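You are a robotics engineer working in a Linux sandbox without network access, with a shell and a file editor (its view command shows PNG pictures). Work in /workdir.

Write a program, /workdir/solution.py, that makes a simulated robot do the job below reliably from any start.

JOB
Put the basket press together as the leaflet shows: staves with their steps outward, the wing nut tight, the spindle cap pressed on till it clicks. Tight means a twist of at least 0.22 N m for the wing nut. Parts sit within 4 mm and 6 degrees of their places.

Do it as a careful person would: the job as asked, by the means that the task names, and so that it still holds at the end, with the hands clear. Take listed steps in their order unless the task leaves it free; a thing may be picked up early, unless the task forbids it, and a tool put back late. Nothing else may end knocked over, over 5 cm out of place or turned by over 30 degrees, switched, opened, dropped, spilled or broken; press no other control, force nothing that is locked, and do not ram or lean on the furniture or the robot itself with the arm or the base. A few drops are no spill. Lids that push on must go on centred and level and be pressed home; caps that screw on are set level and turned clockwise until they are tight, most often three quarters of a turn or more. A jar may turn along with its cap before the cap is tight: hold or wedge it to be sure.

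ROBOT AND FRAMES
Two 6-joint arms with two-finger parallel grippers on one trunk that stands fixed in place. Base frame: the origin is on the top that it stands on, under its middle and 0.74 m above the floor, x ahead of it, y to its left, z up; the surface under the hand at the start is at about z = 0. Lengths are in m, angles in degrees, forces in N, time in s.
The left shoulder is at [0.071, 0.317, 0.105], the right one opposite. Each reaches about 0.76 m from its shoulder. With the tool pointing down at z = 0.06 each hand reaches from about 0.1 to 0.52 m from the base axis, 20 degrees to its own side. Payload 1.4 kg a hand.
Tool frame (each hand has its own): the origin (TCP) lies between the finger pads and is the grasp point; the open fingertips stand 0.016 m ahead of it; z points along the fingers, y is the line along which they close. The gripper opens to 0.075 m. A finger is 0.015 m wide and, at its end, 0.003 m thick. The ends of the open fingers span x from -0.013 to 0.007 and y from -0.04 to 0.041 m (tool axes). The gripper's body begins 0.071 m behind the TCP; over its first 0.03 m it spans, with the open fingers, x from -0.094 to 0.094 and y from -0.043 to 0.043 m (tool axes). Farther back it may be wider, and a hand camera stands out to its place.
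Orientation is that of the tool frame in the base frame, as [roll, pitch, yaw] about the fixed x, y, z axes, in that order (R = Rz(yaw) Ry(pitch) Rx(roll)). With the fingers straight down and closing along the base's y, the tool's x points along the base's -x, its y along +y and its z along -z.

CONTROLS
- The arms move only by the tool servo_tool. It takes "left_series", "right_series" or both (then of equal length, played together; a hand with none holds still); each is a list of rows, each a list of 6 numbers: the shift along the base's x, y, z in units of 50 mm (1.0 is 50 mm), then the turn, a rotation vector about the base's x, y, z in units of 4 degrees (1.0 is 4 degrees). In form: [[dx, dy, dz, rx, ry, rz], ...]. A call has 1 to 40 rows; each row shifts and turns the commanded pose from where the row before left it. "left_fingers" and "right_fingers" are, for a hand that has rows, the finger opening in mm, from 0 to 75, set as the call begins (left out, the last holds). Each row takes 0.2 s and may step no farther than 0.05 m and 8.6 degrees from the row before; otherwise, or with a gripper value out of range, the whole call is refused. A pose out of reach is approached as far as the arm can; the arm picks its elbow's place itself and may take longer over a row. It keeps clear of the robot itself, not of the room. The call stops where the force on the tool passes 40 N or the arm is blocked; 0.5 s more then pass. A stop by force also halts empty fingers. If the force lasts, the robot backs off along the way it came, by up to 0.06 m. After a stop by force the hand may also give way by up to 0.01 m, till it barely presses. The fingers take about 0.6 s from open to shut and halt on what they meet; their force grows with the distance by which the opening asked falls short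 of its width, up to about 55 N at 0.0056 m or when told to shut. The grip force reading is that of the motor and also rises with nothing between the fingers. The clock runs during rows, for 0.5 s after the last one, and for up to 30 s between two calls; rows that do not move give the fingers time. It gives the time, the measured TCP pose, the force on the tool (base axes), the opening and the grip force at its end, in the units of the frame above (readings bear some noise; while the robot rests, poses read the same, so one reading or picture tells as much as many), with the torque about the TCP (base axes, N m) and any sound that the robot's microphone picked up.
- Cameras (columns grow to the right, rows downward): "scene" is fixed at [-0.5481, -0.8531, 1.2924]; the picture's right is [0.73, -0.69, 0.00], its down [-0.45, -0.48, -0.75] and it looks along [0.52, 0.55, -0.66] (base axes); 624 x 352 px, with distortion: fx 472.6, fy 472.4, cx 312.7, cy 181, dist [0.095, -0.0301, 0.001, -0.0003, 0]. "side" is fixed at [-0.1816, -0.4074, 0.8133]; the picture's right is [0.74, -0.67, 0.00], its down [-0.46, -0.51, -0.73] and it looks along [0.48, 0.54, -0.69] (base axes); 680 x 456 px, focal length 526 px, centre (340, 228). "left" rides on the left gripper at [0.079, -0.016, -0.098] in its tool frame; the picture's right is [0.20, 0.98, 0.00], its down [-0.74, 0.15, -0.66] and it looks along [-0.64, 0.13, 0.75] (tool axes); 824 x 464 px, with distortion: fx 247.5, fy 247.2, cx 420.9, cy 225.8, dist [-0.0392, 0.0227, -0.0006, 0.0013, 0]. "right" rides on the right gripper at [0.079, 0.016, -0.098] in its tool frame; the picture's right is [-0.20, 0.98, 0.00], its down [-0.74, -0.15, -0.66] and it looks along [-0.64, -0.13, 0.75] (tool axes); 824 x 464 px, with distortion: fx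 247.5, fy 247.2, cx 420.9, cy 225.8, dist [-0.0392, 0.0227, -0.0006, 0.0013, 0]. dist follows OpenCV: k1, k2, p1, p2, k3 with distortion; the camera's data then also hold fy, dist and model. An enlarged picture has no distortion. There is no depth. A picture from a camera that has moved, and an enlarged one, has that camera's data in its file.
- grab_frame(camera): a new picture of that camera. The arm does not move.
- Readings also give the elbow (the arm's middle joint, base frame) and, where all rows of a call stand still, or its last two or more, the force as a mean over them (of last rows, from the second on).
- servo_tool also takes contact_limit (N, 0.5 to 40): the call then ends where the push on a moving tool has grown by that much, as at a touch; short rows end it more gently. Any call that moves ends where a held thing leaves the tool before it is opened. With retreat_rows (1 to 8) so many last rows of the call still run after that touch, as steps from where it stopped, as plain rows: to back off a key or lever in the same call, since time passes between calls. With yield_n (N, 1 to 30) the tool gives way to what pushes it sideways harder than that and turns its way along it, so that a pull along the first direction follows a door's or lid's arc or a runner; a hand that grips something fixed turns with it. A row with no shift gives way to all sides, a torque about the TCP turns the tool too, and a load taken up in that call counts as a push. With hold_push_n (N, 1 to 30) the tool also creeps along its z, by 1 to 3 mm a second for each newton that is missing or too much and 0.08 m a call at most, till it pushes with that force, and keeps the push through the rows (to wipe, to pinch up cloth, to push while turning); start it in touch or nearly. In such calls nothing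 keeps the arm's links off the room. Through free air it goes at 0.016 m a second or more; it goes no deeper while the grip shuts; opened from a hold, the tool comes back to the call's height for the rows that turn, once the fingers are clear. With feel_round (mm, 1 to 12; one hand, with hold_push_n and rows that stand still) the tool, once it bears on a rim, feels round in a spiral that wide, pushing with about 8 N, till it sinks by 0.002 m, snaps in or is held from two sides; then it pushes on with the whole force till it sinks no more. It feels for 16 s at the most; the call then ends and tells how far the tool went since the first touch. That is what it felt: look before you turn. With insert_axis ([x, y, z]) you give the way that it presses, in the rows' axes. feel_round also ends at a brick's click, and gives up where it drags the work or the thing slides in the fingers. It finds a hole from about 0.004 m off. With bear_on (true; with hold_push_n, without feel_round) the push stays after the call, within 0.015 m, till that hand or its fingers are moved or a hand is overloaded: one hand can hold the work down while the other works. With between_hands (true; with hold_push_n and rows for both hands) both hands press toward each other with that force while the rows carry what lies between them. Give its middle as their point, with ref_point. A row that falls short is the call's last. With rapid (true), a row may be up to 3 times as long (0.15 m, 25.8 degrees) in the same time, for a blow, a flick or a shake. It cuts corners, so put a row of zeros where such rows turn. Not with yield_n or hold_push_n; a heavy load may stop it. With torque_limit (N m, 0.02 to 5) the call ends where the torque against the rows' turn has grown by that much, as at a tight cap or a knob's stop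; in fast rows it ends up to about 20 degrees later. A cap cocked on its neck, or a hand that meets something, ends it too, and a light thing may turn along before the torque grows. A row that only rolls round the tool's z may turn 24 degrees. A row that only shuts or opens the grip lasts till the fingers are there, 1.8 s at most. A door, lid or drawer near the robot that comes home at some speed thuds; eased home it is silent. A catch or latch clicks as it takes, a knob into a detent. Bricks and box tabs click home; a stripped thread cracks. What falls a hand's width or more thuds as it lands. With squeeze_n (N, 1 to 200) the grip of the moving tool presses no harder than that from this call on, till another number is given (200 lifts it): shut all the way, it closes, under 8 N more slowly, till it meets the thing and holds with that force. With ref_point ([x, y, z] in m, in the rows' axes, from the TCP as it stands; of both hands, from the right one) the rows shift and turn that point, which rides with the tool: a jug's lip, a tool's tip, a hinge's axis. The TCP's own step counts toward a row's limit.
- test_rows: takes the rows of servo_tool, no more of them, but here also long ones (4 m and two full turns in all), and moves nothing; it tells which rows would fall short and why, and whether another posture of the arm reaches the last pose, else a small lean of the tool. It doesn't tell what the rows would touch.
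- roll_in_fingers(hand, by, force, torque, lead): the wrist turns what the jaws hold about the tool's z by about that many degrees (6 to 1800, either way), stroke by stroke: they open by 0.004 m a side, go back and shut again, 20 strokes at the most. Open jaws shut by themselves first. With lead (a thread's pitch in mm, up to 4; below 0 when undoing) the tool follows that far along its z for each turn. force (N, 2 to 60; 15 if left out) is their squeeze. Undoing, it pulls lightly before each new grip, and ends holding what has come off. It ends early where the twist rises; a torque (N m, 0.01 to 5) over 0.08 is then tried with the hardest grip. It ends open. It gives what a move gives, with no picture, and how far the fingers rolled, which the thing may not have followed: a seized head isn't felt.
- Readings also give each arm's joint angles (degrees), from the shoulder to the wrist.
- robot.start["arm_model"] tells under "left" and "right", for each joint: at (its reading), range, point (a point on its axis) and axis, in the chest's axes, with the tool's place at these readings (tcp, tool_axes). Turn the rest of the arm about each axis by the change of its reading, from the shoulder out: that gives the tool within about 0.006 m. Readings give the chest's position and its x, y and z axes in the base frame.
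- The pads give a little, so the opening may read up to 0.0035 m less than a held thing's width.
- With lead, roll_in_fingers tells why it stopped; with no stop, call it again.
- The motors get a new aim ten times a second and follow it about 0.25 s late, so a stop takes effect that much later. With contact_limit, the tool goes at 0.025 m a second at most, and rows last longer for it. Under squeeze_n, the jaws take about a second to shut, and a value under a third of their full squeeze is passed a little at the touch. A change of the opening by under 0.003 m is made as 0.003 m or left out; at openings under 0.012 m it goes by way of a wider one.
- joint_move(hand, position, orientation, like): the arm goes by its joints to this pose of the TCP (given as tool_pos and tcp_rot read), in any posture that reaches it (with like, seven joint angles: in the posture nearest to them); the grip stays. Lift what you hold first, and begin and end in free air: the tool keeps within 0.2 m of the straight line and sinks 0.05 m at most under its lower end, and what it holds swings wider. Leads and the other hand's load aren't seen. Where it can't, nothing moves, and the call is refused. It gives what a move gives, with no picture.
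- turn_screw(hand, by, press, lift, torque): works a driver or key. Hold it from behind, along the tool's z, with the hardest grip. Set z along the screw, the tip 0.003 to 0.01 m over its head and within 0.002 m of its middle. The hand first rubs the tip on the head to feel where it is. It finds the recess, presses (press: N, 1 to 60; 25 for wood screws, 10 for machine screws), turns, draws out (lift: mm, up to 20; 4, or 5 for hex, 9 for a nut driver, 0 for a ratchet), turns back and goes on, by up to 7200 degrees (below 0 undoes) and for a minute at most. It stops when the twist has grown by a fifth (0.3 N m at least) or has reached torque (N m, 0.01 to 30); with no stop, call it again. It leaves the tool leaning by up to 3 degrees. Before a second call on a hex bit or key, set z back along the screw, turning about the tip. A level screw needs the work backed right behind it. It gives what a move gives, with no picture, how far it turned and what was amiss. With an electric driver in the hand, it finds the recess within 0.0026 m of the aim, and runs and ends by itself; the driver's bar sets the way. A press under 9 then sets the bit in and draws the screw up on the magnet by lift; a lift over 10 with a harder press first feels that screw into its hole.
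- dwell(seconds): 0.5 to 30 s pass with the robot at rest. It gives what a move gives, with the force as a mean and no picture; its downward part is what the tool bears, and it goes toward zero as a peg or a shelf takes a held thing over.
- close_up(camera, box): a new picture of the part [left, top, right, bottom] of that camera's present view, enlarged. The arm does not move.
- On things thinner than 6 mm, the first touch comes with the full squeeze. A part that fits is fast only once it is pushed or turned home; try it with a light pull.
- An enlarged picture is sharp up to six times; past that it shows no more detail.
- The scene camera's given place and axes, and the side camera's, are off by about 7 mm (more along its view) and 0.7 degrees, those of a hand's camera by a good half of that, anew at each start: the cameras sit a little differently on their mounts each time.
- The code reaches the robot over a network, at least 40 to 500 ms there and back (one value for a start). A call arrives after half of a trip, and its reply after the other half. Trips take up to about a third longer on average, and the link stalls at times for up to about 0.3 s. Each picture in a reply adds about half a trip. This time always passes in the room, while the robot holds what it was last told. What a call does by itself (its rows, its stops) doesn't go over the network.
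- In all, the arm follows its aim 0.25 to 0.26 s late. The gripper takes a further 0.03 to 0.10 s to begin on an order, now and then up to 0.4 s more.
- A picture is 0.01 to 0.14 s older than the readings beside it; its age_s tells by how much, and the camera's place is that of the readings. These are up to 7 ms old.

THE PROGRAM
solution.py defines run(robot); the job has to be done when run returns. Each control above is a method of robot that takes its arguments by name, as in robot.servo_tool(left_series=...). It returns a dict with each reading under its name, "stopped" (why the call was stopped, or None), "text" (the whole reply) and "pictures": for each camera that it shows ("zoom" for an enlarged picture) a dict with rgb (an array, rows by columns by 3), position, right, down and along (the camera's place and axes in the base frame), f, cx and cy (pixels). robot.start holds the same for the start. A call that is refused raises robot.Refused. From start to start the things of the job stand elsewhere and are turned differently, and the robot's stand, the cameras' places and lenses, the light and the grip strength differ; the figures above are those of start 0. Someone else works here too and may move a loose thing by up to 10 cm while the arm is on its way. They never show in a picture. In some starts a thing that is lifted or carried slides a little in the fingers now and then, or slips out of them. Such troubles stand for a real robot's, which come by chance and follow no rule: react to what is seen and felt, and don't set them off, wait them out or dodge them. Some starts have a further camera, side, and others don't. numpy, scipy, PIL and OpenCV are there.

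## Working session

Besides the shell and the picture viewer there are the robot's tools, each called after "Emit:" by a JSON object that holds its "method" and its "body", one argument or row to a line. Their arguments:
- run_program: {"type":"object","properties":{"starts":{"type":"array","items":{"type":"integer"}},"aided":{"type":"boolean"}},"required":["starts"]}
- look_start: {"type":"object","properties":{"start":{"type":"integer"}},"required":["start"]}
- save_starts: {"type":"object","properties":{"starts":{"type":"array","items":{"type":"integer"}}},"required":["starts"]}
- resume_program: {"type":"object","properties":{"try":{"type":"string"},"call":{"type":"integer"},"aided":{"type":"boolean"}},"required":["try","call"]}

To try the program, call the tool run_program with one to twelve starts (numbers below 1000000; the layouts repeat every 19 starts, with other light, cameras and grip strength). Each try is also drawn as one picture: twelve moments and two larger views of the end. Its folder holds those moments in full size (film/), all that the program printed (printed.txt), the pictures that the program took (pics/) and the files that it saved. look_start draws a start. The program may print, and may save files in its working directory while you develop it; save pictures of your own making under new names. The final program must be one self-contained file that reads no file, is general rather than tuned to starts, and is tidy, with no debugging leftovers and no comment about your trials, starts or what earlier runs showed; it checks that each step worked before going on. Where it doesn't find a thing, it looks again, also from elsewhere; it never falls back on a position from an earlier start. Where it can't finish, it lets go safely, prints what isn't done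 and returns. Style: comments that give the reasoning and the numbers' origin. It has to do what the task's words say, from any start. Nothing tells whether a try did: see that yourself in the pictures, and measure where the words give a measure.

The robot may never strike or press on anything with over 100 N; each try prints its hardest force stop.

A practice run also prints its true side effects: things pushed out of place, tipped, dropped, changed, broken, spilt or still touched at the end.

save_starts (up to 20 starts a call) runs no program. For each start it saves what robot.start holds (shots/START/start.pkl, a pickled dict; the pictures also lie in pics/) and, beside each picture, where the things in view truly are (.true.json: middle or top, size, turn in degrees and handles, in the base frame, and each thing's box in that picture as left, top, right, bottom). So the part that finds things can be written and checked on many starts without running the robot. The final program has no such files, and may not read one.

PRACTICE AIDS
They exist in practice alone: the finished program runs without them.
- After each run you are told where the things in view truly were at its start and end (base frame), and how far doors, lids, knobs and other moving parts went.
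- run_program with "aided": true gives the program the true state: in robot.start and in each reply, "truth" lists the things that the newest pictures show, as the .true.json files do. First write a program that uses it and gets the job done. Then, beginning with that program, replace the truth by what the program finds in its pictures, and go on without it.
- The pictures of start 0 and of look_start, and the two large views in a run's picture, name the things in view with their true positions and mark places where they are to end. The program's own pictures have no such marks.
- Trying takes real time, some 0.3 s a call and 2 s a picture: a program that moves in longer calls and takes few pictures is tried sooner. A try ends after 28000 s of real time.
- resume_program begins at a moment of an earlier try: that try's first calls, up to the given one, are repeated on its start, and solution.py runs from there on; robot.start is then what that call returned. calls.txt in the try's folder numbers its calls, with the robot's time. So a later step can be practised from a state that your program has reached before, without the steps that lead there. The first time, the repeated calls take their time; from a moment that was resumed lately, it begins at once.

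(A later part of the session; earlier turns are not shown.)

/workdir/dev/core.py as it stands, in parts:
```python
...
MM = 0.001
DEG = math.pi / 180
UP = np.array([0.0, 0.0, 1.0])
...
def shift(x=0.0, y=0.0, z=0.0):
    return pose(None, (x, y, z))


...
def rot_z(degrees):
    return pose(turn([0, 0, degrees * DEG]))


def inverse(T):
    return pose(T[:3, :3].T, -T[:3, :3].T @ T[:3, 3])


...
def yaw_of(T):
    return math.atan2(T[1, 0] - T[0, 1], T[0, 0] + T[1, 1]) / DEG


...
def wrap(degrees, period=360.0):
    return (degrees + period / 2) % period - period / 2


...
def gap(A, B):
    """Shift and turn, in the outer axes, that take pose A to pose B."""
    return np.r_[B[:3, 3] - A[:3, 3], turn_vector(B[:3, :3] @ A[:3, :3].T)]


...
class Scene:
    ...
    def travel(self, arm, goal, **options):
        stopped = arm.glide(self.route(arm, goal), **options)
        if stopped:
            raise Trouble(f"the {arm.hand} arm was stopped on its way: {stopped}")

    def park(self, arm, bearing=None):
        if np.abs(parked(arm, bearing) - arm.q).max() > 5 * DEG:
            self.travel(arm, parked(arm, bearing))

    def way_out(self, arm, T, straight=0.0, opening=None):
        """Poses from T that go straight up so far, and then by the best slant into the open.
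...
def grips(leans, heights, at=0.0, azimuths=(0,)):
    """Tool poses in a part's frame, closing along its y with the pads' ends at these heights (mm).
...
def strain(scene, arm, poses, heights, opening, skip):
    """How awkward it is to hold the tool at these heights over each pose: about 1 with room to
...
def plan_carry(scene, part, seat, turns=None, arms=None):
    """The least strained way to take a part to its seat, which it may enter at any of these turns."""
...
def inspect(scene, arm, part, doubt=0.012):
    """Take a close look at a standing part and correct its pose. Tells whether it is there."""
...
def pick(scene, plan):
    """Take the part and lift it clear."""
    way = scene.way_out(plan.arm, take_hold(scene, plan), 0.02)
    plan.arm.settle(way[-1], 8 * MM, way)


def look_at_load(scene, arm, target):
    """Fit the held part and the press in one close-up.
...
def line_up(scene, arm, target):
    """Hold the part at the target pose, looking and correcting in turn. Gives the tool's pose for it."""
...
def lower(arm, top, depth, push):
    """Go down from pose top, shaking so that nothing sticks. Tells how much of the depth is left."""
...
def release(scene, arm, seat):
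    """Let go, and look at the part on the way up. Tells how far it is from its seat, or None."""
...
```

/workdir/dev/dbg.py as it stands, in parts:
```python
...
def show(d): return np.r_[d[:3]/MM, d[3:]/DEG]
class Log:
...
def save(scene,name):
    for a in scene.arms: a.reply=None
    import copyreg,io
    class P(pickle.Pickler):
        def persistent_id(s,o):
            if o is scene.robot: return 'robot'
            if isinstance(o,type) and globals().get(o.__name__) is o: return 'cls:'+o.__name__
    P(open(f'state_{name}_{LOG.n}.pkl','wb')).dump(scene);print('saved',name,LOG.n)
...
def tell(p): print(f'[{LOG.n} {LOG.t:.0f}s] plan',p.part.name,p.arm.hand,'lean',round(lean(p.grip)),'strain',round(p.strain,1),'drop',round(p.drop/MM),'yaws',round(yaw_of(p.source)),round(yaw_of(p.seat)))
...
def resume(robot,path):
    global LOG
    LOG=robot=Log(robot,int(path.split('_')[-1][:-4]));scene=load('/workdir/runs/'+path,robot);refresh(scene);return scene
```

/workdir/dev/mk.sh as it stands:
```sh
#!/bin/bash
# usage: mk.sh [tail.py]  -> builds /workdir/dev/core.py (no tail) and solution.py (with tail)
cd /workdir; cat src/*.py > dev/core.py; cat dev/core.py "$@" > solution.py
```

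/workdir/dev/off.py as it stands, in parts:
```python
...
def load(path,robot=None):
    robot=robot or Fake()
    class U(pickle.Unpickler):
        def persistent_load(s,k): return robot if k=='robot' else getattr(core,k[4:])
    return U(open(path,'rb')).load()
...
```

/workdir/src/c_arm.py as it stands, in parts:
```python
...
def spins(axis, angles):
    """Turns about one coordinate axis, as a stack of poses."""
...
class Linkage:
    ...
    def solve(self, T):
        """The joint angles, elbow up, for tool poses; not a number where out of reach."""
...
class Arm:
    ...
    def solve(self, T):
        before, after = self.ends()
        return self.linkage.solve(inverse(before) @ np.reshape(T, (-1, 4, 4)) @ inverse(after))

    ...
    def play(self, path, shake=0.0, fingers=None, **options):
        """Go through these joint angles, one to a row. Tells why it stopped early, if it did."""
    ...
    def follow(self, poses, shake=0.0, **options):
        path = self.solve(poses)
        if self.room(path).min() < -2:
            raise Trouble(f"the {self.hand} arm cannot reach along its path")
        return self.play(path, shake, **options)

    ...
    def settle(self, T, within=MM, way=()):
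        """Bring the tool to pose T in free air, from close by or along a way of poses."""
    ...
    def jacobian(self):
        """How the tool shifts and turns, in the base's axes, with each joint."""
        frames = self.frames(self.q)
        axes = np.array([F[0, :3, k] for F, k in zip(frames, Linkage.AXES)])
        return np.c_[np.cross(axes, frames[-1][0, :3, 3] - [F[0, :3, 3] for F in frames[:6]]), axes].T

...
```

```bash
cd /workdir; cat src/f_plan.py src/g_handle.py
```

```text
# ---------------------------------------------------------------------------
# Choosing an arm and a grip that serve both to pick a part up and to set it down.
# ---------------------------------------------------------------------------

def grips(leans, heights, at=0.0, azimuths=(0,)):
    """Tool poses in a part's frame, closing along its y with the pads' ends at these heights (mm).

    With a positive lean the tool points toward the part's +x and has its camera underneath.
    """
    found = []
    for lean in leans:
        T = rot_y(180 - lean)
        lowest = apply(T, np.array([(6, 0, 15), (-7.5, 0, 15)]) * MM)[:, 2].min()
        pad = apply(T, (0, 0, 8 * MM))
        found += [rot_z(azimuth) @ shift(at * MM * np.sign(lean) - pad[0], 0, height * MM - lowest) @ T
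                  for height in heights for azimuth in azimuths]
    return found


class Part(Thing):
    """A loose part of the kit."""

    def __init__(self, name, shape, period, width, grips, entry=SPINDLE_TOP, play=1.5):
        super().__init__(name, shape, None, period)
        self.width = width * MM     # between the pads
        self.grips = grips
        self.entry = entry * MM     # the height at which its foot first meets the press
        self.play = play * MM       # how far off it may be lined up there

    def turns(self):
        """The turns about its own axis that make no difference."""
        return np.array([rot_z(a) for a in np.arange(0, 360, self.period or 12)])


def kit():
    """The parts in the leaflet's order."""
    steep = (-45, -35, -25, -15, 0, 15, 25, 35, 45)
    return [
        Part("drain plate", plate_shape(38, 3, 12, 22), 0, 24, grips((-50, -46, -42, -38, -34, 45, 50, 54), (6, 10))),
        *(Part("stave", stave_shape(), 360, 8.6,
               grips((10, 15, 20, 25, 30), (76,), azimuths=(90, -90)), SOCKET_TOP, 1.0) for _ in range(8)),
        Part("wide hoop", hoop_shape(57.5, 60.3, 80.5), 180, 10, grips((-45, -35, 35, 40, 45, 50), (2,), -73)),
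        Part("narrow hoop", hoop_shape(53, 55.8, 76.4), 180, 10, grips((-45, -35, 35, 40, 45, 50), (2,), -69)),
        Part("press plate", plate_shape(40, 9, 12.8, 88), 0, 25.6, grips((-55, -45, 35, 45, 55, 65), (64, 72))),
        Part("thrust collar", ring_shape(17, 10, 6.7), 0, 34, grips(steep, (1.5,))),
        Part("wing nut", nut_shape(), 180, 25, grips(steep, (3,))),
        Part("spindle cap", cap_shape(), 0, 18, grips(steep, (4,)), play=0.5)]


# A carry that is more strained than this is not tried.
HOPELESS = 15


def strain(scene, arm, poses, heights, opening, skip):
    """How awkward it is to hold the tool at these heights over each pose: about 1 with room to
    spare, and without bound toward a joint's limit or a collision."""
    poses = np.array([shift(z=h) for h in heights]) @ np.reshape(poses, (-1, 1, 4, 4))
    q = arm.solve(poses)
    room = arm.room(q).reshape(poses.shape[:2])
    clear = np.zeros(room.shape)
    reached = (room > 1).all(1)
    if reached.any():
        clear[reached] = scene.clearance(arm, q.reshape(*room.shape, 6)[reached].reshape(-1, 6),
                                         opening, skip, True).reshape(-1, len(heights))
    return 4 / np.maximum(room - 1, 1e-3) + 3 / np.maximum(clear / MM - 0.5, 1e-3)


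def pick_strain(scene, arm, part, poses, gone=()):
    return strain(scene, arm, poses, (0, 0.012), part.width + 0.014, [part, *gone]).max(1)


def place_strain(scene, arm, part, poses, seat):
    """The same for going down to a seat, and how far above it the hand has to let go."""
    top = part.entry - seat[2, 3] + 0.008
    heights = np.linspace(0, top, 2 + int(top / 0.01))
    steps = strain(scene, arm, poses, heights, part.width + 0.006, [part])
    # A height costs the worst that is met on the way down to it, and the drop that is left.
    cost = np.maximum.accumulate(steps[:, ::-1], 1)[:, ::-1]
    cost[:, 1:] += np.where(heights < top - 0.08, 2 + heights / 0.02, np.inf)[1:]
    return cost.min(1), heights[cost.argmin(1)]


class Plan:
    """One carry: the arm, its grip on the part, and the part's poses at either end."""

    def __init__(self, strain, arm, part, grip, source, seat, drop):
        self.strain, self.arm, self.part, self.grip = strain, arm, part, grip
        self.source, self.seat, self.drop, self.width = source, seat, drop, part.width


def plan_carry(scene, part, seat, turns=None, arms=None):
    """The least strained way to take a part to its seat, which it may enter at any of these turns."""
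    sources, seats = part.T @ part.turns(), seat @ (part.turns() if turns is None else turns)
    plans = []
    for arm in arms or scene.arms:
        for grip in part.grips:
            picks = pick_strain(scene, arm, part, sources @ grip)
            if picks.min() < HOPELESS:
                places, drops = place_strain(scene, arm, part, seats @ grip, seat)
                i, j = picks.argmin(), places.argmin()
                plans.append(Plan(picks[i] + places[j], arm, part, grip, sources[i], seats[j], drops[j]))
    return min((plan for plan in plans if plan.strain < HOPELESS), key=lambda plan: plan.strain, default=None)


def plan_stave(scene, staves, seats):
    """The next stave to carry, such that each of the others still has a socket that suits it."""
    arm, holds = scene.left, np.array(staves[0].grips)
    now = np.array([pick_strain(scene, arm, stave, upright(stave.T) @ holds) for stave in staves])
    later = np.array([pick_strain(scene, arm, stave, upright(stave.T) @ holds, staves) for stave in staves])
    places = np.array([place_strain(scene, arm, staves[0], seat @ holds, seat)[0] for seat in seats])
    best = np.minimum((later[:, None] + places).min(2), 2 * HOPELESS)
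    plans = []
    for i, j in zip(*linear_sum_assignment(best)):
        k = (now[i] + places[j]).argmin()
        plan = Plan(now[i, k] + places[j, k], arm, staves[i], holds[k], upright(staves[i].T), seats[j], 0)
        if plan.strain < HOPELESS:
            plans.append((plan.strain - 0.9 * best[i, j], plan))
    return min(plans, key=lambda pair: pair[0])[1] if plans else None


# ---------------------------------------------------------------------------
# Picking up and setting down.
# ---------------------------------------------------------------------------

class Moved(Trouble):
    """A part is not where it was last seen."""


def nearest_turn(part, T, like):
    """Of the poses that look the same as T, the one whose heading is nearest to that of like."""
    angle = yaw_of(inverse(T) @ like)
    return T @ rot_z(angle - wrap(angle, part.period) if part.period else angle)


def slides(view, item, doubt, count=2):
    """The shifts across the line of sight at which an item's edges best meet the picture's."""
    T, camera = chain_pose(item.chain), chain_pose(view.chain)
    offsets = grid((-doubt, doubt), (-doubt, doubt), doubt / 8) @ camera[:3, :3].T
    maps = edge_maps(view, doubt / 10 / MM * view.scale(T[:3, 3]))
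    scores = sweep(view, maps, item.shape, T, offsets.reshape(-1, 3))
    return [offsets[i, j] for i, j in peaks(scores.reshape(offsets.shape[:2]), count, 3)]


def inspect(scene, arm, part, doubt=0.012):
    """Take a close look at a standing part and correct its pose. Tells whether it is there."""
    link = Link(part.T, (doubt / MM, doubt / MM, 1, 1.5, 1.5, 8 if part.period else 0.01))
    item = Item(part.shape, link)
    view = scene.view(arm, arm.picture(part.outline(), doubt + 3 * MM), None, [item], [part])
    offsets = grid((-doubt, doubt), (-doubt, doubt), MM)
    scores = sweep(view, edge_maps(view, 0.8 * view.scale(part.middle())), part.shape, part.T,
                   offsets.reshape(-1, 3)).reshape(offsets.shape[:2])
    starts = [part.T] + [shift(*offsets[i, j]) @ part.T for i, j in peaks(scores, 3, 3)]
    fit = best_fit([view], link, starts, (2, 1, 0.5, 0.25))
    if fit.score() < 0.35:
        return False
    part.T = link.T
    return True


def take_hold(scene, plan):
    """Close the fingers on a standing part by the planned grip. Gives the tool's pose."""
    arm, part = plan.arm, plan.part
    opening = plan.width + 0.016
    scene.park(scene.other(arm))
    if abs(arm.opening - opening) > 3 * MM:
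        arm.grip(opening)
    way = scene.way_out(arm, plan.source @ plan.grip, 0.008)
    scene.travel(arm, arm.solve(way[-1])[0])
    if not inspect(scene, arm, part):
        raise Moved(f"the {part.name} is not where it was")
    goal = nearest_turn(part, upright(part.T), plan.source) @ plan.grip
    way = [goal @ inverse(way[0]) @ T for T in way[::-1]]
    arm.settle(way[0], 3 * MM, arm.line(way[0]))
    if arm.settle(goal, 1.2 * MM, way):
        raise Trouble(f"the hand met something beside the {part.name}")
    arm.grip(0)
    print("  gripped", part.name, round(arm.opening / MM, 1), show(gap(goal, arm.T)))
    # The pads give, so the opening reads up to 3.5 mm less than the width.
    if not -4 * MM < arm.opening - plan.width < 3 * MM:
        arm.grip(opening)
        arm.follow(way[::-1])
        raise Moved(f"the fingers did not close on the {part.name}")
    arm.held, part.T = (part, inverse(plan.grip)), None
    return goal


def pick(scene, plan):
    """Take the part and lift it clear."""
    way = scene.way_out(plan.arm, take_hold(scene, plan), 0.02)
    plan.arm.settle(way[-1], 8 * MM, way)


def look_at_load(scene, arm, target):
    """Fit the held part and the press in one close-up.

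    Gives the change that takes true poses to those that the arm's model needs hereabouts.
    """
    part, held = arm.held
    hand = Link(arm.T, (1.5, 1.5, 2, 0.6, 0.6, 0.4))
    load = Link(held, (3, 3, 3, 4, 4, 4 if part.period else 0.01))
    carried, press = Item(part.shape, Link(arm.T), load), Item(scene.press.shape, Link(scene.press.T), fitted=False)
    below = [apply(target, (x, y, -0.025)) for x in (-0.02, 0.02) for y in (-0.02, 0.02)]
    picture = arm.picture(np.vstack([part.outline(arm.T @ held), below]))
    view = scene.view(arm, picture, None, [carried, press], [scene.press])
    starts = [inverse(arm.T) @ shift(*d) @ arm.T @ held for d in slides(view, carried, 5 * MM)]
    first = best_fit([view], load, [held] + starts, (2, 1, 0.5, 0.25))
    carried.chain, carried.fitted, carried.margin, press.fitted = (hand, Link(load.T)), False, MM, True
    view = scene.view(arm, picture, hand, [carried, press], [scene.press])
    starts = [shift(*-d) @ arm.T for d in slides(view, press, 6 * MM)]
    second = best_fit([view], hand, [arm.T] + starts, (2, 1, 0.5, 0.25))
    print("  look", round(first.score(), 2), round(second.score(), 2), "hand", show(hand.offset()), "load", show(load.offset()))
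    arm.held = (part, load.T)
    return arm.T @ inverse(hand.T)


def line_up(scene, arm, target):
    """Hold the part at the target pose, looking and correcting in turn. Gives the tool's pose for it."""
    part = arm.held[0]
    for _ in range(4):
        change = look_at_load(scene, arm, target)
        now = inverse(change) @ arm.T @ arm.held[1]
        goal = change @ nearest_turn(part, target, now) @ inverse(arm.held[1])
        error = gap(now, nearest_turn(part, target, now))
        print("  error", show(error))
        if np.linalg.norm(error[:2]) < part.play and abs(error[2]) < 2 * MM and np.linalg.norm(error[3:]) < DEG:
            break
        way = scene.way_out(arm, goal)[::-1] if np.linalg.norm(error[:3]) > 0.012 else [goal]
        arm.settle(goal, 1.2 * MM, arm.line(way[0]) + way[1:])
    return goal


def feel(arm, T):
    """Circle about pose T with a part that is caught just above it. Tells whether it sank."""
    caught = arm.T[2, 3]
    for radius in (1.5 * MM, 2.5 * MM, 3.5 * MM):
        ring = [shift(radius * math.cos(a), radius * math.sin(a)) @ T for a in np.arange(13) * 30 * DEG]
        arm.follow(ring + [T] * 3, np.r_[np.ones(15) * 1.2, 0])
        print("  feel", show(gap(T, arm.T)), arm.force)
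        if caught - arm.T[2, 3] > 2.5 * MM:
            return True
    return False


def lower(arm, top, depth, push):
    """Go down from pose top, shaking so that nothing sticks. Tells how much of the depth is left."""
    done, usual_lag = 0.0, 0.0
    while done < depth + push + usual_lag - 0.5 * MM:
        # The command never gets far ahead, so a part that catches is pressed with a few newtons only.
        depths = np.minimum(done + np.minimum(np.arange(1, 8), 4) * 2 * MM, depth + push + usual_lag)
        if arm.follow([shift(z=-d) @ top for d in depths], np.r_[np.ones(6) * 1.2, 0]):
            break
        done, sunk = depths[-1], top[2, 3] - arm.T[2, 3]
        print("  down", round(done / MM, 1), show(gap(shift(z=-done) @ top, arm.T)), arm.force)
        if sunk > depth - 2.5 * MM:
            continue
        if done - sunk < usual_lag + 3 * MM:
            usual_lag = (usual_lag + done - sunk) / 2
            continue
        done = sunk + usual_lag + 5.5 * MM
        if not feel(arm, shift(z=-done) @ top):
            break
    return depth - top[2, 3] + arm.T[2, 3]


def release(scene, arm, seat):
    """Let go, and look at the part on the way up. Tells how far it is from its seat, or None."""
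    part = arm.held[0]
    arm.follow([arm.T] * 3, np.r_[1, 1, 0])
    arm.grip(arm.opening + 0.01)
    arm.held, part.T = None, seat
    way = scene.way_out(arm, arm.T, 0.016)
    arm.follow(way[:6], 1.0)
    found = inspect(scene, arm, part, 3 * MM)
    if way[6:]:
        arm.follow(way[6:])
    return gap(seat, part.T) if found else None


def insert(scene, plan):
    """Carry the part over its seat and lower it, starting afresh from just above wherever it catches."""
    arm, part = plan.arm, plan.part
    height = part.entry + 3 * MM - plan.seat[2, 3]
    way = scene.way_out(arm, shift(z=height) @ plan.seat @ inverse(arm.held[1]))
    scene.travel(arm, arm.solve(way[-1])[0])
    top, depth = None, height - plan.drop
    for _ in range(7):
        top = line_up(scene, arm, shift(z=height) @ plan.seat) if top is None else top
        left = lower(arm, top, depth, 0 if plan.drop else 4 * MM)
        print("  left", round(left / MM, 1))
        if left < 3 * MM:
            return
        # Once the part is on its way, what it sits on guides it better than the camera can.
        entered = height - plan.drop - left > 0.012
        top = shift(z=6 * MM) @ arm.T if entered else top
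        arm.follow(arm.line(top) + [top] * 3, 1.0)
        top, depth = (top, left + 6 * MM) if entered else (None, height - plan.drop)
    raise Trouble(f"the {part.name} does not go down to its seat")


def place(scene, plan):
    insert(scene, plan)
    error = release(scene, plan.arm, plan.seat)
    print("  placed", plan.part.name, None if error is None else show(error))
```

```bash
cd /workdir; cat dev/dbg.py dev/e10.py dev/e12.py dev/off.py dev/fake.py dev/p3.py dev/p4.py dev/mont.py
```

```text
# ===== dev harness =====
import pickle, time, os
np.set_printoptions(precision=2, suppress=True, linewidth=170)
def show(d): return np.r_[d[:3]/MM, d[3:]/DEG]
class Log:
    def __init__(s, robot, n=0):
        s.r=robot; s.start=robot.start; s.Refused=robot.Refused; s.n=n; s.t=0
    def __getattr__(s, name):
        if name.startswith('__'): raise AttributeError(name)
        def f(**k):
            r=getattr(s.r,name)(**k); s.n+=1; s.t=r.get('time_s',s.t); s.last=r
            if r.get('stopped'): print(f'  [{s.n}] stopped:',r['stopped'])
            for line in r['text'].split('\n'):
                if not line.startswith(('left_','right_','time_s','chest','left joints','right joints','stops so far','stopped in')) and name not in('grab_frame','close_up','test_rows') and line.strip() and 'truth' not in line: print(f'  [{s.n}] text:',line[:300])
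            return r
        return f
def draw(view, fit=None):
    im=view.picture['rgb'][:,:,::-1].copy()
    for t in view.traces():
        t.search(4); t.match(max(.8,.3*t.scale()))
        for u,s in zip(t.at,t.support): cv2.circle(im,tuple(int(x) for x in u*16),12,(0,255,0) if s>.2 else(255,0,255),-1,cv2.LINE_AA,4)
    return im
NO=[0]
def snap(view,label):
    im=draw(view); cv2.putText(im,label,(5,18),0,.55,(0,255,255),2); NO[0]+=1
    cv2.imwrite(f'v{NO[0]:03d}.jpg',im,[cv2.IMWRITE_JPEG_QUALITY,88])
_best=best_fit
def best_fit(views,link,starts,widths,*items):
    f=_best(views,link,starts,widths,*items)
    for v in views: snap(v,f'{LOG.n} score {f.score(*items):.2f} seen {f.seen(*items):.0f}')
    return f
def truth(robot):
    th={}
    for t in robot.start['truth']: th.setdefault(t['name'],[]).append(t)
    return th
def _enc(o):
    return o
def save(scene,name):
    for a in scene.arms: a.reply=None
    import copyreg,io
    class P(pickle.Pickler):
        def persistent_id(s,o):
            if o is scene.robot: return 'robot'
            if isinstance(o,type) and globals().get(o.__name__) is o: return 'cls:'+o.__name__
    P(open(f'state_{name}_{LOG.n}.pkl','wb')).dump(scene);print('saved',name,LOG.n)
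def load(path,robot):
    class U(pickle.Unpickler):
        def persistent_load(s,k): return robot if k=='robot' else globals()[k[4:]]
    return U(open(path,'rb')).load()
def seed(scene,robot):
    th={}
    for t in robot.start['truth']: th[(t['name'],tuple(t['centre']))]=t
    W=scene.press.T@shift(-.35,-.15);print('gauge',W[:2,3]/MM,yaw_of(W))
    parts=scene.parts=kit();S=[t for t in th.values() if t['name']=='beech stave'];c=np.mean([t['centre'] for t in S],0)
    for p in parts:
        if p.name=='stave':
            t=S.pop();a=t['yaw']+90;p.T=W@shift(*t['centre'][:2],.006)@rot_z(a)@shift(-4.25*MM)
        else:
            t=[t for t in th.values() if t['name']==p.name][0];p.T=W@shift(*t['centre'][:2])@rot_z(t['yaw'])
    scene.rack=Thing('rack',rack_shape(),W@shift(*c[:2])@rot_z(a+90));scene.things+=parts+[scene.rack]
    scene.things.remove(scene.beyond);scene.floor=0
    wall=Shape();wall.prism(*([(0,y,0),(96,y,265),(190,y,0)] for y in(-350,300)));scene.things.append(Thing('leaflet',wall,shift(.55,.15)))
def lean(G): return -math.degrees(math.asin(np.clip(G[2,0],-1,1)))
def tell(p): print(f'[{LOG.n} {LOG.t:.0f}s] plan',p.part.name,p.arm.hand,'lean',round(lean(p.grip)),'strain',round(p.strain,1),'drop',round(p.drop/MM),'yaws',round(yaw_of(p.source)),round(yaw_of(p.seat)))
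def _tinit(s,*a):
    Exception.__init__(s,*a);print(f'  [{LOG.n}] TROUBLE',*a)
Trouble.__init__=_tinit
def steps(scene,first=0,last=99):
    P=scene.press.T;parts=scene.parts
    if not hasattr(scene,'loose'): scene.loose=parts[1:9];scene.seats=[P@rot_z(45*k)@shift(.0475,0,.036) for k in range(8)]
    Z={0:36,9:68,10:104,11:58,12:146}
    for n in range(first,min(last,13)):
        if 1<=n<=8:
            plan=plan_stave(scene,scene.loose,scene.seats)
            if plan is None: print('no plan');continue
            tell(plan);pick(scene,plan);place(scene,plan)
            scene.loose.remove(plan.part);scene.seats=[S for S in scene.seats if S is not plan.seat]
        else:
            plan=plan_carry(scene,parts[n],P@shift(z=Z[n]*MM)@rot_z(90))
            if plan is None: print('no plan');continue
            tell(plan);pick(scene,plan);place(scene,plan)
        save(scene,f's{n+1}')
def refresh(scene):
    for t in scene.things:
        if not isinstance(t,Part): t.__init__(t.name,press_shape() if t.name=='press' else t.shape,t.T,t.period)
    for p,n in zip(scene.parts,kit()):
        T=p.T;p.__dict__.update(n.__dict__);p.T=T
def resume(robot,path):
    global LOG
    LOG=robot=Log(robot,int(path.split('_')[-1][:-4]));scene=load('/workdir/runs/'+path,robot);refresh(scene);return scene
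def run(robot):
    global LOG
    LOG=robot=Log(robot);t0=time.time()
    scene=Scene(robot);find_press(scene)
    for arm in scene.arms:
        R,S=map(np.array,zip(*arm.sightings));M=arm.frames(arm.true_angles(R))[-1]
        print(arm.hand,'rms',np.sqrt(np.mean([show(gap(a,b))**2 for a,b in zip(M,S)],0)),'err',arm.errors[:10]/DEG)
    seed(scene,robot)
    for arm in scene.arms: scene.park(arm)
    save(scene,'s0')
    try: steps(scene,0,3)
    except Trouble: pass
    print('\n'*40)
def plan_stroke(scene, nut):
    leans = (-45, -35, -25, 25, 35, 45)
    holds = [(grip, 0.025) for grip in grips(leans, (4,), azimuths=(-12, 0, 12))]
    holds += [(grip, 0.057) for grip in grips(leans, (11,), azimuths=(90,))]
    turned = spins(2, -np.arange(0, 181, 10) * DEG)
    plans = []
    for arm in scene.arms:
        for source in upright(nut.T) @ nut.turns():
            for grip, width in holds:
                cost = strain(scene, arm, source @ turned @ grip, (0,), width + 0.016, [nut])[:, 0]
                count = np.argmin(np.r_[cost < 3, False])
                if count > 2:
                    plan = Plan(cost[:count].mean() - count, arm, nut, grip, source, source, 0)
                    plan.width, plan.stroke = width, 10 * (count - 1)
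                    plans.append(plan)
    return min(plans, key=lambda plan: plan.strain)
def stroke(scene,plan,top,S):
    arm=plan.arm;c=(top@arm.held[1])[:3,3];total=0
    step=15
    a=0
    while a<S:
        A=np.minimum(a+np.minimum(np.arange(1,8),5)*step/5,S)
        P=[shift(z=-2*MM-3*MM*x/360)@about(c,-UP*x*DEG)@top for x in A]
        st=arm.follow(P,np.r_[np.ones(6),0]);a=A[-1]
        e=show(gap(P[-1],arm.T));tz=arm.torque[2]+np.cross(arm.T[:3,3]-c,arm.force)[2]
        print('  turn',a,e,arm.force,round(tz,2),'z',round((arm.T@arm.held[1])[2,3]/MM,1))
        if e[5]>2.5 and tz>.15: step=2
        if tz>.6: return True
def run(robot):
    scene=resume(robot,'023_start0/state_s13_608.pkl');P=scene.press.T;nut=scene.parts[13]
    scene.right.command=scene.right.reading
    try:
        plan=plan_carry(scene,nut,P@shift(z=.166),spins(2,np.arange(0,360,12)*DEG));tell(plan);pick(scene,plan);insert(scene,plan)
        save(scene,'nuton')
        arm=plan.arm;seat=upright(arm.T@arm.held[1]);seat[:2,3]=P[:2,3]
        stroke(scene,plan,arm.T,45)
        for k in range(16):
            seat=upright(arm.T@arm.held[1]);seat[:2,3]=P[:2,3]
            print(release(scene,arm,seat),show(gap(P,nut.T)))
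            save(scene,'nut')
            nut.T=upright(nut.T);nut.T[:2,3]=P[:2,3]
            plan=plan_stroke(scene,nut);tell(plan);print(plan.width,plan.stroke)
            top=take_hold(scene,plan)
            if stroke(scene,plan,top,plan.stroke): break
        seat=upright(arm.T@arm.held[1]);seat[:2,3]=P[:2,3]
        print(release(scene,arm,seat),show(gap(P,nut.T)));save(scene,'tight')
    except Trouble: pass
    print('\n'*40)
import sys,pickle,glob,os,time
sys.path.insert(0,'/workdir/dev')
import core
from core import *
np.set_printoptions(precision=2,suppress=True,linewidth=170)
def show(d): return np.r_[d[:3]/MM,d[3:]/DEG]
class Fake: pass
def load(path,robot=None):
    robot=robot or Fake()
    class U(pickle.Unpickler):
        def persistent_load(s,k): return robot if k=='robot' else getattr(core,k[4:])
    return U(open(path,'rb')).load()
def draw(view):
    im=view.picture['rgb'][:,:,::-1].copy()
    for t in view.traces():
        t.search(4); t.match(max(.8,.3*t.scale()))
        for u,s in zip(t.at,t.support): cv2.circle(im,tuple(int(x) for x in u*16),12,(0,255,0) if s>.2 else(255,0,255),-1,cv2.LINE_AA,4)
    return im
def mont(ims,cols,sc=1,path='/workdir/pics/m.png'):
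    ims=[cv2.resize(i,None,fx=sc,fy=sc,interpolation=cv2.INTER_AREA) for i in ims]
    H=max(i.shape[0] for i in ims);W=max(i.shape[1] for i in ims);rows=(len(ims)+cols-1)//cols
    M=np.zeros((H*rows,W*cols,3),np.uint8)
    for k,i in enumerate(ims):M[k//cols*H:k//cols*H+i.shape[0],k%cols*W:k%cols*W+i.shape[1]]=i
    cv2.imwrite(path,M)
from scipy.spatial import cKDTree
def dimfit(views,items,fn,P,free,widths=(1,.7,.5,.35,.25,.2,.2),sd=1.5):
    p0=dict(P)
    for w in widths:
        s=fn(**P)
        for it in items: it.shape=s
        f=Fit(views,(w,));n=6*len(f.slots);N=n+len(free);H=np.zeros((N,N));b=np.zeros(N)
        for link,k in f.slots.items(): H[6*k:6*k+6,6*k:6*k+6]=link.weight;b[6*k:6*k+6]=-link.weight@link.offset()
        pert={}
        for j,k in enumerate(free):
            H[n+j,n+j]=sd**-2;b[n+j]=-(P[k]-p0[k])/sd**2;Q=dict(P);Q[k]+=1e-4;pert[k]=fn(**Q)
        for t in f.traces:
            away,trust=t.match(t.sigma);ww=trust*np.minimum(t.length,5)/20/t.sigma**2
            J=np.zeros((len(away),N));J[:,:n]=t.rows(f.slots);T=chain_pose(t.item.chain);eye=apply(inverse(T),chain_pose(t.view.chain)[:3,3])
            if t.item in items:
                base=t.item.shape.edges_from(eye)[0];idx=cKDTree(base).query(t.points)[1];g=t.gradient()@T[:3,:3]
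                for j,k in enumerate(free):
                    q=pert[k].edges_from(eye)[0]
                    if len(q)==len(base): J[:,n+j]=(g*(q-base)[idx]).sum(1)/1e-4
            H+=J.T@(J*ww[:,None]);b+=J.T@(ww*away)
        C=np.linalg.inv(H);d=C@b
        for link,k in f.slots.items(): link.T=link.T@pose(turn(d[6*k+3:6*k+6]),d[6*k:6*k+3])
        for j,k in enumerate(free): P[k]+=d[n+j]
    s=fn(**P)
    for it in items: it.shape=s
    print(', '.join(f'{k}={P[k]:.2f}({math.sqrt(C[n+j,n+j]):.2f})' for j,k in enumerate(free)))
    return Fit(views,(.2,))
import json
def pic(path):
    p=json.load(open(path[:-4]+'.json'));p['rgb']=cv2.imread(path)[:,:,::-1].copy();return p
def at_picture(arm,p,opening=None):
    """put the arm where it stood for this picture (zoom pictures look along other axes)"""
    arm.picture=lambda *a,**k:p
from lay import *
import core
class FakeRobot:
    class Refused(Exception): pass
    def __init__(s,sc):
        s.sc=sc;s.T={a.hand:a.linkage.frames(a.reading[None])[-1][0] for a in sc.arms};s.w={'left':.075,'right':.075};s.rows=0;s.width=0;s.worst=1
    def test_rows(s,**k): return {'text':'ok'}
    def servo_tool(s,**k):
        r={'stopped':None,'text':''}
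        for h in s.T:
            for row in k.get(h+'_series',[]):
                assert np.linalg.norm(row[:3])<=1.0001 and np.linalg.norm(row[3:])*4<=8.6,row
                s.T[h]=moved(s.T[h],np.array(row)*([.05]*3+[4*DEG]*3));s.rows+=1
            if h+'_fingers' in k: s.w[h]=max(k[h+'_fingers']*MM,s.width-MM)
            r[h+'_tool_pos']=s.T[h][:3,3];r[h+'_tcp_rot']=Rotation.from_matrix(s.T[h][:3,:3]).as_euler('xyz',degrees=True)
            r[h+'_gripper_width']=s.w[h];r[h+'_force']=r[h+'_ft_torque']=[0,0,0]
        return r
def setup(s,seed=0):
    sc,parts=layout(s);rg=np.random.default_rng(seed*100+s)
    if seed:
        for a in sc.arms: a.errors[3:6]=rg.uniform(-5,5,3)*DEG;a.errors[6:10]=rg.uniform(0,3,4)*DEG
    sc.parts=parts;sc.robot=FakeRobot(sc)
    for a in sc.arms: a.robot=sc.robot
    wall=Shape();wall.prism(*([(0,y,0),(96,y,265),(190,y,0)] for y in(-350,200)));sc.things.append(Thing('leaflet',wall,shift(.55,.15)))
    core.inspect=lambda *a,**k:True
    core.look_at_load=lambda *a,**k:np.eye(4)
    core.print=lambda *a,**k:None
    core.show=show
    return sc
from fake import *
seed=int(sys.argv[1])
for s in map(int,sys.argv[2:]):
    sc=setup(s,seed);P=sc.press.T;parts=sc.parts;loose=parts[1:9];seats=[P@rot_z(45*k)@shift(.0475,0,.036) for k in range(8)]
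    Z={0:36,9:68,10:104,11:58,12:146,13:166,14:174};out=f'{s}: ';t0=time.time()
    for n in range(15):
        try:
            st='plan'
            plan=plan_stave(sc,loose,seats) if 1<=n<=8 else plan_carry(sc,parts[n],P@shift(z=Z[n]*MM)@rot_z(90),parts[0].turns() if n==13 else None)
            if plan is None: out+=f'[{n} noplan] ';continue
            sc.robot.width=plan.part.width;st='pick';pick(sc,plan);st='place';place(sc,plan)
            out+=f'{plan.arm.hand[0]}{lean(plan.grip):.0f} '
        except Trouble as e:
            a=plan.arm;out+=f'[{n} {st} {str(e)[-12:]} c{sc.clearance(a,a.q)[0]/MM:.0f}] ';a.held=None;plan.part.T=plan.seat;a.reading=a.command=parked(a);sc.robot.T[a.hand]=a.linkage.frames(a.reading[None])[-1][0]
        if n==13: parts[13].T=shift(z=-.01)@parts[13].T
        if 1<=n<=8: loose.remove(plan.part);seats=[S for S in seats if S is not plan.seat]
    print(out,f'{time.time()-t0:.0f}s rows',sc.robot.rows,flush=True)
from fake import *
_r=Scene.route
def route(s,arm,goal):
    try: return _r(s,arm,goal)
    except Trouble:
        ends=np.array([arm.q,goal]);print('FAIL',(ends/DEG).round(),s.clearance(arm,ends)/MM,arm.room(ends),arm.frames(ends)[-1][:,:3,3])
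        for sc in(.1,.3):
            n=s.waypoints(arm,ends,sc,100);print(len(n),[sum((s.clearance(arm,np.linspace(e,x,20))>=min(.018,s.clearance(arm,e)[0]-.003)).all() for x in n) for e in ends])
        raise
Scene.route=route
exec(open('p3.py').read().split('\n',1)[1])
import sys,cv2,numpy as np
# usage: mont.py out cols scale rot files...
out=sys.argv[1];cols=int(sys.argv[2]);sc=float(sys.argv[3]);rot=int(sys.argv[4])
ims=[]
for f in sys.argv[5:]:
    im=cv2.imread(f)
    if rot: im=im[::-1,::-1]
    im=cv2.resize(im,None,fx=sc,fy=sc,interpolation=cv2.INTER_AREA)
    cv2.putText(im,f.split('/')[-1][:-4],(3,14),0,0.5,(255,255,0),1);ims.append(im)
H=max(i.shape[0] for i in ims);W=max(i.shape[1] for i in ims)
rows=(len(ims)+cols-1)//cols
M=np.zeros((H*rows,W*cols,3),np.uint8)
for k,i in enumerate(ims): M[k//cols*H:k//cols*H+i.shape[0],k%cols*W:k%cols*W+i.shape[1]]=i
cv2.imwrite(out,M)
```

```bash
cd /workdir; tail -60 runs/025_start0/printed.txt | grep -v '^$' | cut -c1-170; ls runs/025_start0/*.pkl; cat shots/0/pics/000_scene.true.json | head -c 2500
```

```text
  turn 30.0 [ 0.24  2.45  1.91  0.24 -0.5   0.81] [ 0.  -0.4 -0.2] 0.05 z 160.1
  turn 45.0 [ 0.38  3.14  1.94  0.28 -0.63  1.09] [-0.8  0.2 -0.1] 0.04 z 160.0
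  turn 60.0 [ 0.46  3.2   1.67  0.43 -0.53  0.99] [-0.8  0.8 -0.6] 0.01 z 159.5
  turn 75.0 [ 0.62  3.47  1.56  0.69 -0.52  0.68] [-2.1  1.2 -1.2] 0.02 z 159.3
  turn 90.0 [ 0.94  3.87  1.14  0.95 -0.59  0.41] [-3.1  0.  -1.1] -0.0 z 158.7
[-0.    0.   -0.   -0.    0.   -0.01] [ -1.4    1.54 158.47   0.1    0.4  174.96]
saved nut 946
[946 2304s] plan wing nut left lean 45 strain -10.4 drop 0 yaws -8 -8
0.025 100
  gripped wing nut 24.0 [ 0.02  0.74 -0.52  0.24  0.13  0.07]
  turn 15.0 [ 0.67  1.18  1.39 -0.12 -0.28  1.1 ] [-2.7  0.3  0.9] 0.05 z 158.8
  turn 30.0 [ 0.5   0.75  1.6  -0.12 -0.01  1.06] [1.5 0.1 1.5] 0.02 z 158.9
  turn 45.0 [ 0.61  1.4   1.52 -0.27 -0.35  1.1 ] [ 1.1 -1.5 -1.1] 0.05 z 158.7
  turn 60.0 [ 0.38  1.28  1.19 -0.4  -0.46  1.44] [ 0.1  0.5 -0.3] 0.05 z 158.3
  turn 75.0 [ 0.38  1.68  1.13 -0.1  -0.19  0.98] [-0.2 -1.6  0.1] 0.05 z 158.1
  turn 90.0 [-0.03  1.8   0.64  0.13 -0.01  0.83] [-1.1 -1.2 -0.5] 0.06 z 157.4
  turn 100.0 [-0.56  1.63  0.46  0.24 -0.    0.55] [-1.   1.1  0. ] 0.04 z 157.1
[-0.    0.    0.    0.   -0.02  0.07] [  -1.48    0.91  157.96    1.3    -0.68 -100.34]
saved tight 965
runs/025_start0/state_nut_652.pkl
runs/025_start0/state_nut_674.pkl
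runs/025_start0/state_nut_694.pkl
runs/025_start0/state_nut_712.pkl
runs/025_start0/state_nut_731.pkl
runs/025_start0/state_nut_750.pkl
runs/025_start0/state_nut_769.pkl
runs/025_start0/state_nut_787.pkl
runs/025_start0/state_nut_810.pkl
runs/025_start0/state_nut_829.pkl
runs/025_start0/state_nut_848.pkl
runs/025_start0/state_nut_868.pkl
runs/025_start0/state_nut_889.pkl
runs/025_start0/state_nut_909.pkl
runs/025_start0/state_nut_928.pkl
runs/025_start0/state_nut_946.pkl
runs/025_start0/state_nuton_644.pkl
runs/025_start0/state_tight_965.pkl
{"time_s": 0.0, "things": [{"name": "drain plate", "centre": [0.245, -0.156, 0.011], "size": [0.073, 0.073, 0.022], "yaw": -74.0, "tilt": 0, "foot_top_z": [0.0, 0.022], "box": [327, 250, 343, 268]}, {"name": "beech stave", "centre": [0.415, 0.46, 0.053], "size": [0.031, 0.016, 0.095], "yaw": 80.0, "tilt": 1, "foot_top_z": [0.006, 0.101], "box": [260, 135, 267, 155]}, {"name": "beech stave", "centre": [0.405, 0.399, 0.053], "size": [0.031, 0.016, 0.095], "yaw": 80.0, "tilt": 1, "foot_top_z": [0.006, 0.101], "box": [267, 143, 274, 162]}, {"name": "beech stave", "centre": [0.394, 0.337, 0.053], "size": [0.031, 0.016, 0.095], "yaw": 80.0, "tilt": 1, "foot_top_z": [0.006, 0.101], "box": [274, 151, 282, 170]}, {"name": "beech stave", "centre": [0.384, 0.276, 0.053], "size": [0.031, 0.016, 0.095], "yaw": 80.0, "tilt": 1, "foot_top_z": [0.006, 0.101], "box": [283, 159, 289, 179]}, {"name": "beech stave", "centre": [0.491, 0.447, 0.053], "size": [0.031, 0.016, 0.095], "yaw": -100.0, "tilt": 1, "foot_top_z": [0.006, 0.101], "box": [274, 131, 282, 149]}, {"name": "beech stave", "centre": [0.48, 0.386, 0.053], "size": [0.031, 0.016, 0.095], "yaw": -100.0, "tilt": 1, "foot_top_z": [0.006, 0.101], "box": [282, 138, 289, 157]}, {"name": "beech stave",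 "centre": [0.47, 0.325, 0.053], "size": [0.031, 0.016, 0.095], "yaw": -100.0, "tilt": 1, "foot_top_z": [0.006, 0.101], "box": [290, 145, 296, 164]}, {"name": "beech stave", "centre": [0.46, 0.264, 0.053], "size": [0.031, 0.016, 0.095], "yaw": -100.0, "tilt": 1, "foot_top_z": [0.006, 0.101], "box": [298, 153, 305, 172]}, {"name": "wide hoop", "centre": [0.225, 0.007, 0.007], "size": [0.163, 0.119, 0.014], "yaw": -78.0, "tilt": 0, "foot_top_z": [0.0, 0.014], "box": [283, 222, 321, 249]}, {"name": "narrow hoop", "centre": [0.404, -0.023, 0.007], "size": [0.154, 0.11, 0.014], "yaw": -82.0, "tilt": 0, "foot_top_z": [0.0, 0.014], "box": [325, 204, 353, 227]}, {"name": "press plate", "centre": [0.478, -0.221, 0.044], "size": [0.077, 0.077, 0.088], "yaw": -120.0, "tilt": 0, "foot_top_z": [0.0, 0.088], "box": [384, 218, 407, 244]}, {"name": "thrust collar", "centre": [0.322, 0.299, 0.005], "size": [0.033, 0.033, 0.01], "yaw": -67.0, "tilt": 0, "foot_top_z": [0.0, 0.01], "box": [266, 180, 275, 188]}, {"name": "wing nut", "centre": [0.24, 0.42, 0.013], "size": [0.058, 0.024, 0.025], "yaw": -96.0, "tilt": 0, "foot_top_z": [0.0, 0.025], "box": [231, 171, 241, 182]}, {"name": "spindle cap", "centre": [0.337, 0.44, 0.011], "size": [0.018,
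```

View /workdir/start0/pics/000_side.png

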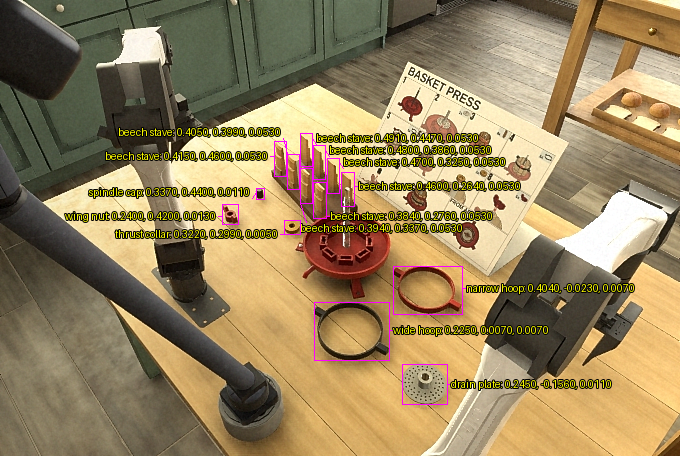

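```bash
cd /workdir/dev; ./mk.sh; cat > n1.py <<'E'
from off import *
sc=load('/workdir/runs/025_start0/state_tight_965.pkl');nut=sc.parts[13];P=sc.press.T
az=np.arange(0,360,5)
for arm in sc.arms:
  for ln in(-55,-45,-35,-25,-15,15,20,25,30,35,40,45,50,55,60):
    G=grips((ln,),(7,))[0]
    c=np.maximum(*[strain(sc,arm,shift(*P[:2,3],.156)@spins(2,az*DEG)@G,(0,.01),w,[nut]).max(1) for w in(.075,.025)])
    print(arm.hand[0],f'{ln:4d}',''.join('#' if x<1 else '+' if x<2 else '-' if x<5 else '.' if x<15 else ' ' for x in c))
E
python3 n1.py
```

```text
l  -55                 -####-                  +###+                           
l  -45                 -####-                  +###+                           
l  -35                 -+##+.                  +###+                           
l  -25                  -+#+                   -+++.                           
l  -15                    -.                    +-                             
l   15 ++--                                                     --+++++++++++++
l   20 ###++-.                                                -++##############
l   25 #####++.                                              ++################
l   30 ######++                                             -+#################
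l   35 #######+.                                            +##################
l   40 #######+-                                            +##################
l   45 ########-                                            +##################
l   50 ########-                                            +##################
l   55 ########-                                            ###################
l   60 ########.                                            ###################
r  -55                                   #+                       -#           
r  -45                                    #-                      +            
r  -35                                     -                                   
r  -25                                                                         
r  -15                                                                         
r   15                                                                         
r   20                                                                         
r   25                                                                         
r   30                                                                         
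r   35        #########                                                        
r   40    #################                                                    
r   45   ###################+                                                  
r   50 #######################                                                 
r   55 #######################+                                               +
r   60 ########################                                               #
```

```bash
cd /workdir/dev; cat > e13.py <<'E'
def klog(arm,tag):
    w=np.r_[arm.force,arm.torque];print('K',tag,(arm.command-arm.reading)/DEG,arm.jacobian().T@w)
def run(robot):
    scene=resume(robot,'025_start0/state_tight_965.pkl');P=scene.press.T;nut=scene.parts[13];arm=scene.left
    scene.right.command=scene.right.reading
    grip=grips((40,),(7,))[0];last=-70
    hold=lambda h:shift(*nut.T[:3,3])@rot_z(h)@grip
    try:
        arm.grip(.075);first=last+10+(yaw_of(nut.T)-last-10)%90
        way=scene.way_out(arm,hold(first),.008)[::-1];scene.travel(arm,arm.solve(way[0])[0]);arm.follow(way)
        done=False
        for k in range(9):
            print('insp',inspect(scene,arm,nut,4*MM),show(gap(P,nut.T)),LOG.t)
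            first+=wrap(yaw_of(nut.T)-first,90)
            arm.settle(hold(first),1.2*MM);arm.grip(0);print('width',arm.opening/MM,'first',first)
            h=first;step=5
            while h>last:
                H=np.maximum(h-np.minimum(np.arange(1,6),3)*step/3,last);h=H[-1]
                Q=[shift(z=-1.5*MM)@hold(x) for x in H];arm.follow(Q,np.r_[np.ones(4),0])
                e=show(gap(Q[-1],arm.T));tz=arm.torque[2]+np.cross(arm.T[:3,3]-nut.T[:3,3],arm.force)[2]
                print('  turn',round(h,1),e,arm.force,round(tz,2))
                if tz>.15: step=2.5;klog(arm,'nut')
                if tz>1.3: done=True;break
            arm.follow([arm.T]*3,np.r_[1,1,0]);arm.grip(.075)
            nut.T=nut.T@rot_z(h-first)
            if done: break
            first=last+10+(yaw_of(nut.T)-last-10)%90
            arm.follow([hold(x) for x in np.linspace(h,first,16)])
        print('insp',inspect(scene,arm,nut,4*MM),show(gap(P,nut.T)),LOG.t)
        arm.follow(scene.way_out(arm,arm.T,.016));scene.park(arm);save(scene,'tight')
        cap=scene.parts[14];cap.grips=grips((20,25),(8,))
        plan=plan_carry(scene,cap,P@shift(z=.174));tell(plan);pick(scene,plan)
        height=cap.entry+3*MM-plan.seat[2,3]
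        way=scene.way_out(arm,shift(z=height)@plan.seat@inverse(arm.held[1]));scene.travel(arm,arm.solve(way[-1])[0])
        top=line_up(scene,arm,shift(z=height)@plan.seat);save(scene,'capover')
        print('left',lower(arm,top,height,0)/MM);save(scene,'capon')
        T=arm.T;print('cap',show(gap(P,T@arm.held[1])));look_at_load(scene,arm,plan.seat)
        T=arm.T;q=arm.q;J=arm.jacobian();K=np.array([80,80,80,10,10,10.]);r=(T@arm.held[1])[:3,3]-T[:3,3]
        for F in(3,6,9,12,15,18,21,24,27,20,10,0):
            f=-UP*F;dq=J.T@np.r_[f,np.cross(r,f)]/K
            st=arm.play([q+dq]*4,np.r_[1,1,1,0]);print('F',F,show(gap(T,arm.T)),arm.force,arm.torque);klog(arm,'cap')
            if st: break
        print(release(scene,arm,plan.seat));scene.park(arm)
    except Trouble: pass
    print('\n'*40)
E
./mk.sh dev/dbg.py dev/e13.py
```

```text
(no output)
```

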